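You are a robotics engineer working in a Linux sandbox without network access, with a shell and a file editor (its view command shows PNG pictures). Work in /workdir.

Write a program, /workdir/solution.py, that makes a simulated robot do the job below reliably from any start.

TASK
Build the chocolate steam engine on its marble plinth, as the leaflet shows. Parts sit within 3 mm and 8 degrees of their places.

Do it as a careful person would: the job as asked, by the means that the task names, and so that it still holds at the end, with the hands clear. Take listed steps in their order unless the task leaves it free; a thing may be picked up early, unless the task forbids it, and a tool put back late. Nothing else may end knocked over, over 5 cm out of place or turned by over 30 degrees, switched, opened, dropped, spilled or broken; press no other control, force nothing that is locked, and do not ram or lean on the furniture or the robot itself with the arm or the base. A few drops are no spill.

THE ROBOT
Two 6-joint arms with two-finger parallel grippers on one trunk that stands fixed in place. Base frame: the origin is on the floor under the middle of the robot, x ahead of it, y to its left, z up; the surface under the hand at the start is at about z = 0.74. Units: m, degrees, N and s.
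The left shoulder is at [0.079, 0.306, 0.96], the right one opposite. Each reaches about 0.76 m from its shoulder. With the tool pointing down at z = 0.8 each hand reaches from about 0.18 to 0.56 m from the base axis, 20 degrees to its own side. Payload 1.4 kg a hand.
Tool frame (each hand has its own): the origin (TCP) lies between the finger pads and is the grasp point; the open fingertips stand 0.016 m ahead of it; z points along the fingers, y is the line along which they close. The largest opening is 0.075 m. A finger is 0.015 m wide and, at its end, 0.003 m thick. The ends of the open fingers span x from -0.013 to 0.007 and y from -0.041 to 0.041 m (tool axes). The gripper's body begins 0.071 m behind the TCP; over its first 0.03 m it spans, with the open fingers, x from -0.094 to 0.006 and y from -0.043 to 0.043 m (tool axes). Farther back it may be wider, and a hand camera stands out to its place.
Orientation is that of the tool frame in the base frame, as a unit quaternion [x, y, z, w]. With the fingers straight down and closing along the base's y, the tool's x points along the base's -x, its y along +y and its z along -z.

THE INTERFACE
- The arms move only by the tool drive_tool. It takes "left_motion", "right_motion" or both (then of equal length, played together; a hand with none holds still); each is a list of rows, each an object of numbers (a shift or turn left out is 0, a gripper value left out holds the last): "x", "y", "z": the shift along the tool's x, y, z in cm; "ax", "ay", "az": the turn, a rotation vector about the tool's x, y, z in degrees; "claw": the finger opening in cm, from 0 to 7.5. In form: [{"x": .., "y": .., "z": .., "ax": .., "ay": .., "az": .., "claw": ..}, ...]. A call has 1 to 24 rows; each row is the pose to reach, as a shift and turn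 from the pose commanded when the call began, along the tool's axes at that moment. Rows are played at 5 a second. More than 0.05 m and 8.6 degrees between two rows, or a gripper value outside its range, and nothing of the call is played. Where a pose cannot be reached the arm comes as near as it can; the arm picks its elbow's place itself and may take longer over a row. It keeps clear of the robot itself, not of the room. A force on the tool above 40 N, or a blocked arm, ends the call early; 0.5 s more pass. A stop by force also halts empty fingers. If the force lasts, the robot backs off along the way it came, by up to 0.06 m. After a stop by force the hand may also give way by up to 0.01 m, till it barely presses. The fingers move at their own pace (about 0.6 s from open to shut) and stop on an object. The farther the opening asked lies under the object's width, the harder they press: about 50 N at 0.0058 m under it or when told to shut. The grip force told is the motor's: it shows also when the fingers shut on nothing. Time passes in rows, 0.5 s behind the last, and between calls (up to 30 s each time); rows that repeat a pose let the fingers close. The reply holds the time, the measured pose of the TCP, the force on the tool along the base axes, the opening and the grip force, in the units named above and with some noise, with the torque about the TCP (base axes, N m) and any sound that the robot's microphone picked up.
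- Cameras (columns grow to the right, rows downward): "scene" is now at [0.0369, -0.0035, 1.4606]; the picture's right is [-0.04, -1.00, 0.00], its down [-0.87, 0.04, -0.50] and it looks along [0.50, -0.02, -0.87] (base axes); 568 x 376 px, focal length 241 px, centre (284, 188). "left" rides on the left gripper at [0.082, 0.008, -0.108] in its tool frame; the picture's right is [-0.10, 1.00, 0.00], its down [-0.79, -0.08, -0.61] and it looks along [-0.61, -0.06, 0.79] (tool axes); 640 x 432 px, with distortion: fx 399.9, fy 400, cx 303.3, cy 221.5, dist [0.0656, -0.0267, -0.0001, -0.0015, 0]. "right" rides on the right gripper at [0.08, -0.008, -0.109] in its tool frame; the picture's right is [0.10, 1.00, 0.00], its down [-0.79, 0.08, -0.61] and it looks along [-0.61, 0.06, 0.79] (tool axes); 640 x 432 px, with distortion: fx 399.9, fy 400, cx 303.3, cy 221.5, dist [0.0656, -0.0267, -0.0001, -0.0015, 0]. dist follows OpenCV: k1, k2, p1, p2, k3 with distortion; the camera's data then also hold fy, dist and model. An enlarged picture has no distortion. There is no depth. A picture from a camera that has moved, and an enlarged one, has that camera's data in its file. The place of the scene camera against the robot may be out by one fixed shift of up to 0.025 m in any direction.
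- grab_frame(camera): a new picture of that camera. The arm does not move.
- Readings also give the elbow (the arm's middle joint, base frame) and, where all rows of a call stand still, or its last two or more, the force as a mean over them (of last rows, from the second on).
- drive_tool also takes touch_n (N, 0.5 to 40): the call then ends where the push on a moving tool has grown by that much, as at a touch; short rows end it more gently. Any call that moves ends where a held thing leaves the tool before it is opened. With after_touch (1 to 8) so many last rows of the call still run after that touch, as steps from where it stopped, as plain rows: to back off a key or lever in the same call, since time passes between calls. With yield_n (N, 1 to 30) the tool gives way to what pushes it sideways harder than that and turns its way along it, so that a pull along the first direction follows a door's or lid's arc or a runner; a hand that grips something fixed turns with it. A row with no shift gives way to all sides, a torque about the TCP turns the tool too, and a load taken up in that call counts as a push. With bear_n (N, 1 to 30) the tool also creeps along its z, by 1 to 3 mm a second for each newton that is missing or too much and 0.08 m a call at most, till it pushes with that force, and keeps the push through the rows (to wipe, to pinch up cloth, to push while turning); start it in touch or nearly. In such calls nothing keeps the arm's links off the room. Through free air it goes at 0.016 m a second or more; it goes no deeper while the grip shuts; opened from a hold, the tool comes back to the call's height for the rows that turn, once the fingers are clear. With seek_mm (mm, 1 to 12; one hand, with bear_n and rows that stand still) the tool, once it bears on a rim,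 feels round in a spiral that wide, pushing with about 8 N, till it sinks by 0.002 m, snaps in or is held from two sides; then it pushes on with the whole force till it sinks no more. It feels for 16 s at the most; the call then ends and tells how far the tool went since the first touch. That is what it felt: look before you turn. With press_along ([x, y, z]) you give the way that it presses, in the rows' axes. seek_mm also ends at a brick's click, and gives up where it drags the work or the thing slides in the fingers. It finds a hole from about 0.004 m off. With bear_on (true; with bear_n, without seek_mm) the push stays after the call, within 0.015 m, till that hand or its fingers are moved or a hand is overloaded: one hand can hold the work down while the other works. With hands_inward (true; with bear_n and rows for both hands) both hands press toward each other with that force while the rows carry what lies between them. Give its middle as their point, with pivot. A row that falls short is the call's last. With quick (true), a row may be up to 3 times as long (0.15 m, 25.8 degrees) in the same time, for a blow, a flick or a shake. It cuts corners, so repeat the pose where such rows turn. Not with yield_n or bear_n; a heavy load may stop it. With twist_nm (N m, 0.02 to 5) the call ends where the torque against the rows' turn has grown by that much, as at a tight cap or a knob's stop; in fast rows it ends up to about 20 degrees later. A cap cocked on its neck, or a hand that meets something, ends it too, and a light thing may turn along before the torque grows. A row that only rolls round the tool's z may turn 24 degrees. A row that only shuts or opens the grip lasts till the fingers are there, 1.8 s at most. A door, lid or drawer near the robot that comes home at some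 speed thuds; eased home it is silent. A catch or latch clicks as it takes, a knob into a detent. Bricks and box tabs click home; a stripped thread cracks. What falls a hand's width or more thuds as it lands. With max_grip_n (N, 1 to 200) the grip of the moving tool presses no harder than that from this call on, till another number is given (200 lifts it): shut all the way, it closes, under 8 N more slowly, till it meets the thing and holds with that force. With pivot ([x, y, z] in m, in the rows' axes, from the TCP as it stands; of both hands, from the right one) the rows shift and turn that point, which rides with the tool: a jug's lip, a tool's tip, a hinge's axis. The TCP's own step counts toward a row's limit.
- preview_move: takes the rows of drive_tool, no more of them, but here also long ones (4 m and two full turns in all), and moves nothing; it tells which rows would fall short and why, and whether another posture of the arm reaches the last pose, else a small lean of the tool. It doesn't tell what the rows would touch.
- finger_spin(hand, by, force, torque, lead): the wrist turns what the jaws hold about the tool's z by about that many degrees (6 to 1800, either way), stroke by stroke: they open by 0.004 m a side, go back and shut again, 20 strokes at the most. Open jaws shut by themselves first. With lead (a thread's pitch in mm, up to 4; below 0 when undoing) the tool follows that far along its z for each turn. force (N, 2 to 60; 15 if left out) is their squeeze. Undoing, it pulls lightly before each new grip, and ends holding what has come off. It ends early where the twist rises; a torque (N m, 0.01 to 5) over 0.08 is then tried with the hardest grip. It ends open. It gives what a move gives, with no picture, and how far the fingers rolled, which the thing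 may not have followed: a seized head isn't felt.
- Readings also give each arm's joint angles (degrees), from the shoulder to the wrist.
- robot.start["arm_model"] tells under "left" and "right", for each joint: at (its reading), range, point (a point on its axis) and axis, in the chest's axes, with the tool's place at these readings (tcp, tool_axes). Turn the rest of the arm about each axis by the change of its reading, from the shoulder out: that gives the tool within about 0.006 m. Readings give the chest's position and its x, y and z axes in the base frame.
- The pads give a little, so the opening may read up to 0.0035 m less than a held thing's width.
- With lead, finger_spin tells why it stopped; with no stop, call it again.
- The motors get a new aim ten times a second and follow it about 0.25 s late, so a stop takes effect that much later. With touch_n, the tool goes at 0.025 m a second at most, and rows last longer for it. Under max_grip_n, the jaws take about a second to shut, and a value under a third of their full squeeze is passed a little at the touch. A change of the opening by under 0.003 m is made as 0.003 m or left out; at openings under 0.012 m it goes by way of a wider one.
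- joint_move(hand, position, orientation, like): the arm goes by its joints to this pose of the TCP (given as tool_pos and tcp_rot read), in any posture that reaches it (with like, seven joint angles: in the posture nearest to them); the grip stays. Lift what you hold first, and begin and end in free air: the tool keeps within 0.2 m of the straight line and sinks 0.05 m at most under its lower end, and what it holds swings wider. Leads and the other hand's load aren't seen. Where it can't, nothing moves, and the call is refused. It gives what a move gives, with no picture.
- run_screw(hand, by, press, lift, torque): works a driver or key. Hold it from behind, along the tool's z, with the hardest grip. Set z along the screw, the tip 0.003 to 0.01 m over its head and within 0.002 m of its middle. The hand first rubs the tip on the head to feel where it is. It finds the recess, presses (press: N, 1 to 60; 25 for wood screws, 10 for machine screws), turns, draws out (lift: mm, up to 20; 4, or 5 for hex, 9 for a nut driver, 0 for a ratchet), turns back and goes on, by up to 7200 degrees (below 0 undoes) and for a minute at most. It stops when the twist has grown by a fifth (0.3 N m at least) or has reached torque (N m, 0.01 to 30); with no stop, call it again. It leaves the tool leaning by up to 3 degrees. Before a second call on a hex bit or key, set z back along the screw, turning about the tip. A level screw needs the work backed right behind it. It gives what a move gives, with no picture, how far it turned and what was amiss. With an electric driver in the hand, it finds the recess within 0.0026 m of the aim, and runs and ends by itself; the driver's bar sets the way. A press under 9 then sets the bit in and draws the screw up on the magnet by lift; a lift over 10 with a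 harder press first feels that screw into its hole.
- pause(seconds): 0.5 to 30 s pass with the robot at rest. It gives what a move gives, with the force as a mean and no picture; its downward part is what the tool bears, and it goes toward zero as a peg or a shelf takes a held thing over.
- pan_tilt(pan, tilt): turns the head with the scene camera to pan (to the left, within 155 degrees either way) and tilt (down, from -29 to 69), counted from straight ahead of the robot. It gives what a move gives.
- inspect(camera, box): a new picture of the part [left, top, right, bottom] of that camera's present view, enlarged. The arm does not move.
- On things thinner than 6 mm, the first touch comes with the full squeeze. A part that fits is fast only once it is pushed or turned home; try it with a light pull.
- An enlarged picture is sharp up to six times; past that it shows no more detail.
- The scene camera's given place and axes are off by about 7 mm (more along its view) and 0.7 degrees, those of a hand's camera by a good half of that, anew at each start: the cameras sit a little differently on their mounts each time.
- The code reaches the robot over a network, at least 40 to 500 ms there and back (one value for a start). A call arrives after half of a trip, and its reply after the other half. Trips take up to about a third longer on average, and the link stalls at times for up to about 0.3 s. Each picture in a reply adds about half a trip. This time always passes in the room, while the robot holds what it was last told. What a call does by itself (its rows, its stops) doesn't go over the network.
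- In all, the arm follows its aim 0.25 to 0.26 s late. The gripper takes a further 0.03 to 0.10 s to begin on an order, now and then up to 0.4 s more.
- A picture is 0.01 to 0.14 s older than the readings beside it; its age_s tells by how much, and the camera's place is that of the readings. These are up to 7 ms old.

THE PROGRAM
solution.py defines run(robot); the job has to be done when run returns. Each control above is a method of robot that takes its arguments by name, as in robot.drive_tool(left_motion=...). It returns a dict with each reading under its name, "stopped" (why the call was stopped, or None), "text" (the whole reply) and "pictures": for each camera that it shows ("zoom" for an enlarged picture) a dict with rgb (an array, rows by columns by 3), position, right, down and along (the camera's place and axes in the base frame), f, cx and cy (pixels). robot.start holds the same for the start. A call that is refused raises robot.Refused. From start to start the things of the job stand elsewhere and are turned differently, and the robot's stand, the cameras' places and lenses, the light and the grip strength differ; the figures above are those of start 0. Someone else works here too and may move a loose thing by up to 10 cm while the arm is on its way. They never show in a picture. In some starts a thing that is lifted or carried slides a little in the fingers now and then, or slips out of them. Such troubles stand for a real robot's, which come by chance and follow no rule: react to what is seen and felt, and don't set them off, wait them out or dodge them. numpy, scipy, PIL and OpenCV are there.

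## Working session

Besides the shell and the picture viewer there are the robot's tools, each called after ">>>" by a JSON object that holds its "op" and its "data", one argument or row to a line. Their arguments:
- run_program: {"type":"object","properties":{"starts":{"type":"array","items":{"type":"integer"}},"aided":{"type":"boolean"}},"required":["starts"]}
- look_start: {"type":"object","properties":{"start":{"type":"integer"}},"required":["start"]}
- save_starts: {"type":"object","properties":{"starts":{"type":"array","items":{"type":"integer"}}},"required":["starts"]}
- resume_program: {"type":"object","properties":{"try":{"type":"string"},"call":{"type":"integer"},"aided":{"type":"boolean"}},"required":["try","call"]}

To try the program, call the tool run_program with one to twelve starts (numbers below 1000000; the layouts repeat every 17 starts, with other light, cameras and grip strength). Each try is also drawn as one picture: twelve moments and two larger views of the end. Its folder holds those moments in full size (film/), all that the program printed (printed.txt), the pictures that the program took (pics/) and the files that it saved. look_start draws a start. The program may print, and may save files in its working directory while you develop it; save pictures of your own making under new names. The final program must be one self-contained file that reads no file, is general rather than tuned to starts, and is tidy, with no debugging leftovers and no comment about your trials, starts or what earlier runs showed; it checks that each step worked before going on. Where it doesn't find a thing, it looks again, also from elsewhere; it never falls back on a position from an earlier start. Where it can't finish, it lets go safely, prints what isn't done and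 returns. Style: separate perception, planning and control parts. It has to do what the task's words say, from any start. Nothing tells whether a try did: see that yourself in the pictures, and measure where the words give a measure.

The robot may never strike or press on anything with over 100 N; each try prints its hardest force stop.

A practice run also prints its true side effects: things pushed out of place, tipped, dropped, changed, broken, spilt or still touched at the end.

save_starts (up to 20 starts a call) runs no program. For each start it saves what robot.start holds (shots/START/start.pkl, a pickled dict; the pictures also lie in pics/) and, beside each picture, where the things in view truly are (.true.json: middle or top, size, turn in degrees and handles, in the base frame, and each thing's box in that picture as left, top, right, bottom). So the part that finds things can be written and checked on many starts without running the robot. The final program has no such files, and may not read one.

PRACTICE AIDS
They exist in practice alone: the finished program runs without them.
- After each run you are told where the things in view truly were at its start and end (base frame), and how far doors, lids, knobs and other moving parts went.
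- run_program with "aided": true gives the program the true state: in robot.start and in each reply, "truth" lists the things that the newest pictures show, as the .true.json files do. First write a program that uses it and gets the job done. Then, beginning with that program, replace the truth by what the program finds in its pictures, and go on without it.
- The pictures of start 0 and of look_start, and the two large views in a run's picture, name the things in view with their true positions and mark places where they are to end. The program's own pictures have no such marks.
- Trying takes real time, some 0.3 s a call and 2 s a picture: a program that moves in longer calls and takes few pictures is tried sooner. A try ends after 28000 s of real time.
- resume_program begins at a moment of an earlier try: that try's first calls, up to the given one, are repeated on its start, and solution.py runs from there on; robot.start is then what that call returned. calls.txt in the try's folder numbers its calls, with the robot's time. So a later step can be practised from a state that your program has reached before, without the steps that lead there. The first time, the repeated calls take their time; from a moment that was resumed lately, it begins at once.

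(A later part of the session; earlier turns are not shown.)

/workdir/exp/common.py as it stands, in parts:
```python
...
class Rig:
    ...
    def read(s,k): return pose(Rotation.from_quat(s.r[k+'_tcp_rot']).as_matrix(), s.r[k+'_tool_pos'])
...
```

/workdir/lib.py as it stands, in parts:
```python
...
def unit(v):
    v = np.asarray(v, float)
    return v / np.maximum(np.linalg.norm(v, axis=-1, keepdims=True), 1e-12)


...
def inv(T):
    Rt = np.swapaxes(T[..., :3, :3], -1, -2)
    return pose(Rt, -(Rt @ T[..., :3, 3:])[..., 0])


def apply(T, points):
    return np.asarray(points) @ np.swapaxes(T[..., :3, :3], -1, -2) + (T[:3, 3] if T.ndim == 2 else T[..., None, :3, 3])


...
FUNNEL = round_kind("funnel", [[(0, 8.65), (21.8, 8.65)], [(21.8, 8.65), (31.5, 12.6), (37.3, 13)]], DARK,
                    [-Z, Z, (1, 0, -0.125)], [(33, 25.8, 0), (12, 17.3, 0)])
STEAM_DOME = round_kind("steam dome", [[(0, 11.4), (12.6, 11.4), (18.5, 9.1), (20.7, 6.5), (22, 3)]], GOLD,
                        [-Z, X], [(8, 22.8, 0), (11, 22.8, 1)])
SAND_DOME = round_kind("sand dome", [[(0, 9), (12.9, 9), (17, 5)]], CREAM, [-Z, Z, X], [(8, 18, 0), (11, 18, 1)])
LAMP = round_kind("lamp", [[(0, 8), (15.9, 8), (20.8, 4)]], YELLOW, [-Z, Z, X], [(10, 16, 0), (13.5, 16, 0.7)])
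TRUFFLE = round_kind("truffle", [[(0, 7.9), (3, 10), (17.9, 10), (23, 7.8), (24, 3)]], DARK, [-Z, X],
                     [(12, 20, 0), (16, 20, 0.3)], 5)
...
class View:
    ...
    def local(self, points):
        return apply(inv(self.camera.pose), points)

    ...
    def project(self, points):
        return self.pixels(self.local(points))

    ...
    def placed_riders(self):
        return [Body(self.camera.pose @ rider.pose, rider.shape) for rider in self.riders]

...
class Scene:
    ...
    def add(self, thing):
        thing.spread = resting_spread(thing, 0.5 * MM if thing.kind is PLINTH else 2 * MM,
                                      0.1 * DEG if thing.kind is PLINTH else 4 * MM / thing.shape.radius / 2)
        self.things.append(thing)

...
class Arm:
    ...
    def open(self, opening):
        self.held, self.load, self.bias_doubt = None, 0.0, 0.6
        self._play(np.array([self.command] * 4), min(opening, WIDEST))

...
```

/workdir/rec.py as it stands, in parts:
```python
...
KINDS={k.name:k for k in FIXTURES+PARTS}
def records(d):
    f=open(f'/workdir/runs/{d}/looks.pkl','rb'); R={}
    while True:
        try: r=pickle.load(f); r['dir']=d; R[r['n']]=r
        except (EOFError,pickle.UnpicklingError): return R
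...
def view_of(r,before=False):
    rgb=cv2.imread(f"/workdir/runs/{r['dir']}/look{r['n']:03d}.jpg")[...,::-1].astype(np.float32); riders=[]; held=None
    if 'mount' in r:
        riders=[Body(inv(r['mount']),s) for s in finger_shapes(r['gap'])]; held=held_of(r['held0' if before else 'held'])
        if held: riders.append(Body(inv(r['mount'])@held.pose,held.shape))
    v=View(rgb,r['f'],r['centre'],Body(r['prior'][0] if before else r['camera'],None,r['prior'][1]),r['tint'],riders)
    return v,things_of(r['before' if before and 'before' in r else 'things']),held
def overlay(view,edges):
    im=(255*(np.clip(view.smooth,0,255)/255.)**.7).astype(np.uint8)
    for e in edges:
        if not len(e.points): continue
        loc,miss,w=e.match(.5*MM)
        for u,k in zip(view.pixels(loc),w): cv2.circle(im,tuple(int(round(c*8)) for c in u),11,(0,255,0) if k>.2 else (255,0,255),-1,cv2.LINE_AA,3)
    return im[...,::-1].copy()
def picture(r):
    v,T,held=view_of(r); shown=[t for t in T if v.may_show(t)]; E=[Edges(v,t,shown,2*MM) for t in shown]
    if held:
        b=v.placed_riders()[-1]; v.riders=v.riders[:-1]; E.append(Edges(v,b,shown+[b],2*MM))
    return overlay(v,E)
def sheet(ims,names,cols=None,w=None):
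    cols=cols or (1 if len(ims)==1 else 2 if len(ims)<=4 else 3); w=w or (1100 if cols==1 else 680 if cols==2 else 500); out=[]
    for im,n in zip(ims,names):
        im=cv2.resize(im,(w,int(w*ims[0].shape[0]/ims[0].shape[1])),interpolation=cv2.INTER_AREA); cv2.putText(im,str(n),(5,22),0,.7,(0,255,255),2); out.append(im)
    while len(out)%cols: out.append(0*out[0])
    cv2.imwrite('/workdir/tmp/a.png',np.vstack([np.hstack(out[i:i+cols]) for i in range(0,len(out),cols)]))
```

View /workdir/tmp/a.png

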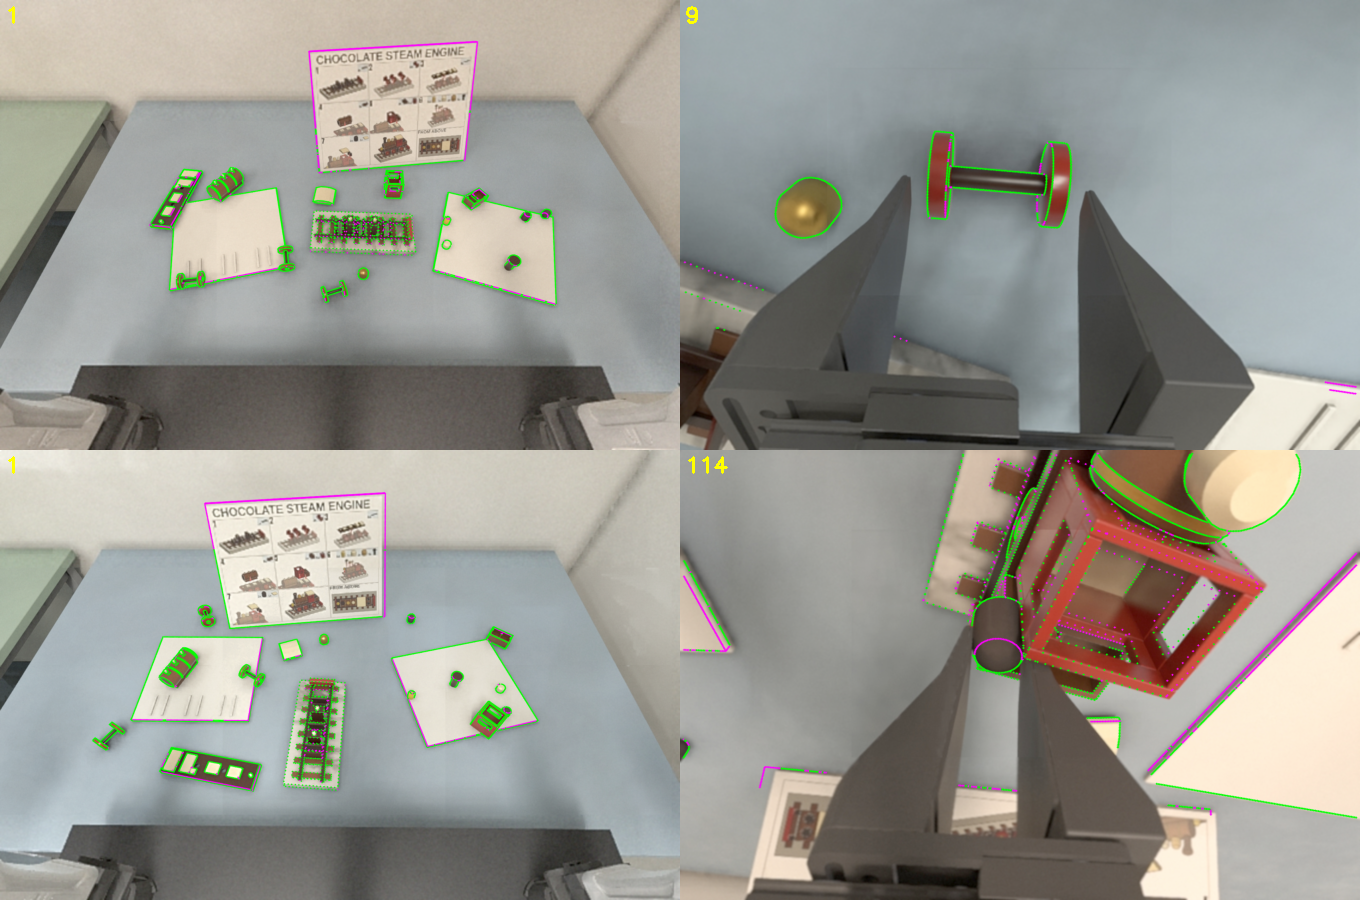

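```bash
cd /workdir && L(){ awk -F'[][]' -v a=$2 -v b=$3 '$2+0>=a && $2+0<=b' runs/$1/log.txt | cut -c1-140 | grep -E "${4:-look|LOWER|SEAT|PLAN|CLOSE}"; echo; }; declare -f L > L.sh; L 016_start0 665 680; L 016_start3 690 702; L 016_start13 662 687; L 016_start11 320 348; L 016_start12 855 870
```

```text
[ 668] look126 d=1.8mm 0.1deg sup 0.70 boar:0.49/283 foot:0.48/111 held 0.91/61 [0.3 -0.1 0.5 -0.9 -2.4 -0.1]
[ 673] look127 d=0.7mm 0.1deg sup 0.70 foot:0.38/172 held 0.88/55 [-0.1 -0. 0. -1.2 0.2 -0.3]
[ 673] LOWERED True [-0.5 1.2 1.6] 1.2
[ 679] look128 d=0.7mm 0.2deg sup 0.60 boar:0.37/335 foot:0.41/98 truf:0.25/68 
[ 679] SEATED False truffle [0.2 0. 0.] 0.1

[ 690] look135 d=0.3mm 0.1deg sup 0.69 boar:0.08/148 held 0.90/80 [-0. -0.1 0.4 -0.1 -0.9 0.2]
[ 695] look136 d=1.1mm 0.1deg sup 0.62 boar:0.04/281 held 0.83/55 [0.2 0.1 0.1 -0.6 -0.9 -0.2]
[ 695] LOWERED True [-0.8 1.5 -1.1] 1.3
[ 701] look137 d=1.6mm 0.2deg sup 0.67 boar:0.27/203 truf:0.43/75 
[ 701] SEATED False truffle [0.3 -0. 0.] 0.1

[ 662] look124 d=0.6mm 0.1deg sup 0.67 boar:0.13/111 cab:0.38/382 held 0.79/108 [-0.3 0.2 0.5 1. 0.3 0.2]
[ 667] look125 d=0.7mm 0.1deg sup 0.73 boar:0.24/103 cab:0.44/233 held 0.60/104 [0.1 0.1 0.4 0.8 -1.4 -0.1]
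[ 667] LOWERED True [0.8 1. -1.4] 1.5
[ 673] look126 d=0.5mm 0.2deg sup 0.80 boar:0.13/120 
[ 673] SEATED False truffle [0.6 -1.2 -0.5] 6.8
[ 683] PLAN truffle (456,54,822) 8^ yaw69 -> l cost 4.6 w20 seat11 (455,56,855) 2v yaw-155 from (453,55,851) 8v yaw159 1s
[ 687] look128 d=0.9mm 0.2deg sup 0.90  

[ 322] look62 d=0.4mm 0.1deg sup 0.72 boar:0.00/47 held 0.86/130 [0. -0. -0.1 0. -0.1 0.]
[ 326] look63 d=0.3mm 0.0deg sup 0.74 boar:0.00/44 held 0.92/126 [0. 0. -0.1 0.3 0.1 0.1]
[ 326] LOWERED True [0. -0.2 -0.1] 0.3
[ 332] look64 d=1.0mm 0.1deg sup 0.79 boar:0.21/79 
[ 332] SEATED False bunker [0.3 -0.3 0.2] 6.5
[ 343] PLAN bunker (358,70,810) 7^ yaw-122 -> r cost 0.4 w53 seat5 (358,69,831) 15v yaw-122 from (358,70,831) 8v yaw-122 0s
[ 348] look66 d=0.5mm 0.1deg sup 0.76 boar:0.14/90 

[ 858] look157 d=0.4mm 0.1deg sup 0.79 boar:0.23/62 truf:0.47/99 held 0.90/88 [-1. 0.1 0.8 -0. 0.9 0.3]
[ 863] look158 d=0.5mm 0.2deg sup 0.77 boar:0.27/62 truf:0.45/113 held 0.80/87 [-0.8 -0.2 0.9 -0.8 0.8 -0.6]
[ 863] LOWERED True [0.3 -0.6 -0.4] 1.2
[ 869] look159 d=1.7mm 0.2deg sup 0.80 boar:0.22/100 truf:0.49/82 
[ 869] SEATED False truffle [2.2 0.3 0.9] 2.9
```

```bash
cd /workdir && cat > show.py <<'EOF'
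"""show.py RUNDIR n1 n2 ... [RUNDIR n ...] [crop|@kind[:half]] [raw] : contact sheet of look overlays"""
import sys; sys.path.insert(0,'/workdir')
from rec import *
ims=[];names=[]; crop='crop' in sys.argv; at=None; half=150
for a in sys.argv[1:]:
    if a in('crop','raw'): continue
    if a[0]=='@': at,*h=a[1:].split(':'); half=int(h[0]) if h else 150; continue
    if '_' in a: R=records(a); continue
    r=R[int(a)]; im=picture(r); v,T,held=view_of(r)
    if 'raw' in sys.argv: im=overlay(v,[])
    if at:
        P=[v.project(t.centre) for t in T+([v.placed_riders()[-1]] if held else []) if (t.kind if hasattr(t,'kind') else held.kind).name.startswith(at) and v.local(t.centre)[2]>0]
        c=min(P,key=lambda p:np.linalg.norm(p-(600,400))) if P else np.array([600,400]); c=np.clip(c.astype(int),half,v.size-half); im=im[c[1]-half:c[1]+half,c[0]-half:c[0]+half]
    ims.append(im[150:650,280:940] if crop else im); names.append(a)
sheet(ims,names,*((4,340) if at else ()))
EOF
python3 show.py @truf:120 016_start0 127 128 016_start3 136 137 016_start13 125 126 128 016_start12 158 159 @bunk:160 016_start11 63 64 66
```

```text
(no output)
```

View /workdir/tmp/a.png

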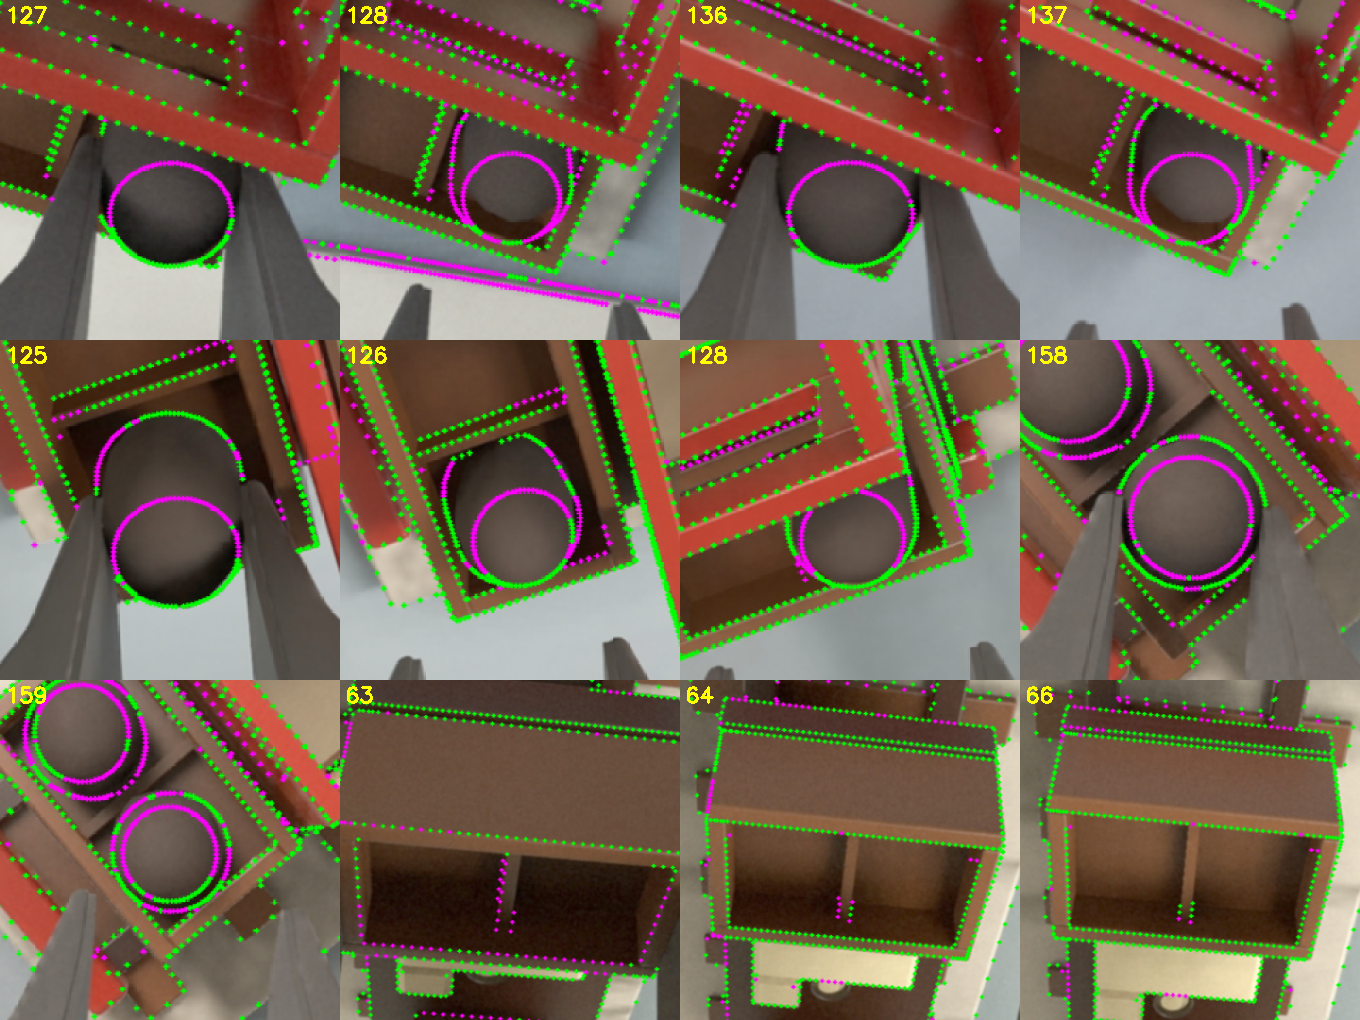

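```bash
cd /workdir && cat > tmp/t.py <<'EOF'
from rec import *
best={k:[] for k in (TRUFFLE,LAMP,STEAM_DOME,SAND_DOME,FUNNEL)}
for d in sorted(glob.glob('runs/01[46]_*')):
    R=records(d[5:])
    for n,r in R.items():
        if 'mount' not in r: continue
        for nm,T,s,sp in r['things']:
            k=KINDS[nm]
            if k in best and s is None:
                c=apply(T,k.shape.centre); loc=apply(inv(r['camera']),c); e=unit(r['camera'][:3,3]-c)
                px=loc[:2]/loc[2]*r['f']+r['centre']
                if .1<loc[2]<.2 and abs(px[0]-600)<200 and 100<px[1]<330: best[k].append((abs(e@T[:3,2]),d[5:],n,px,loc[2]))
ims=[];names=[]
for k,L in best.items():
    L.sort(key=lambda x:x[0]); seen=set()
    for s,d,n,px,z in L:
        if d in seen: continue
        seen.add(d); im=cv2.imread(f'runs/{d}/look{n:03d}.jpg'); h=int(800*k.shape.radius*1.05/z); 
        c=cv2.getRectSubPix(im,(2*h,2*h),tuple(map(float,px))); ims.append(cv2.resize((255*(c/255.)**.6).astype(np.uint8),(300,300),interpolation=cv2.INTER_CUBIC)[::-1,::-1].copy()); names.append(f'{d[-2:]}.{n} {s:.1f}')
        if len(seen)==4: break
sheet(ims,names,4,270)
EOF
python3 -c "exec(open('tmp/t.py').read())"
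```

```text
(no output)
```

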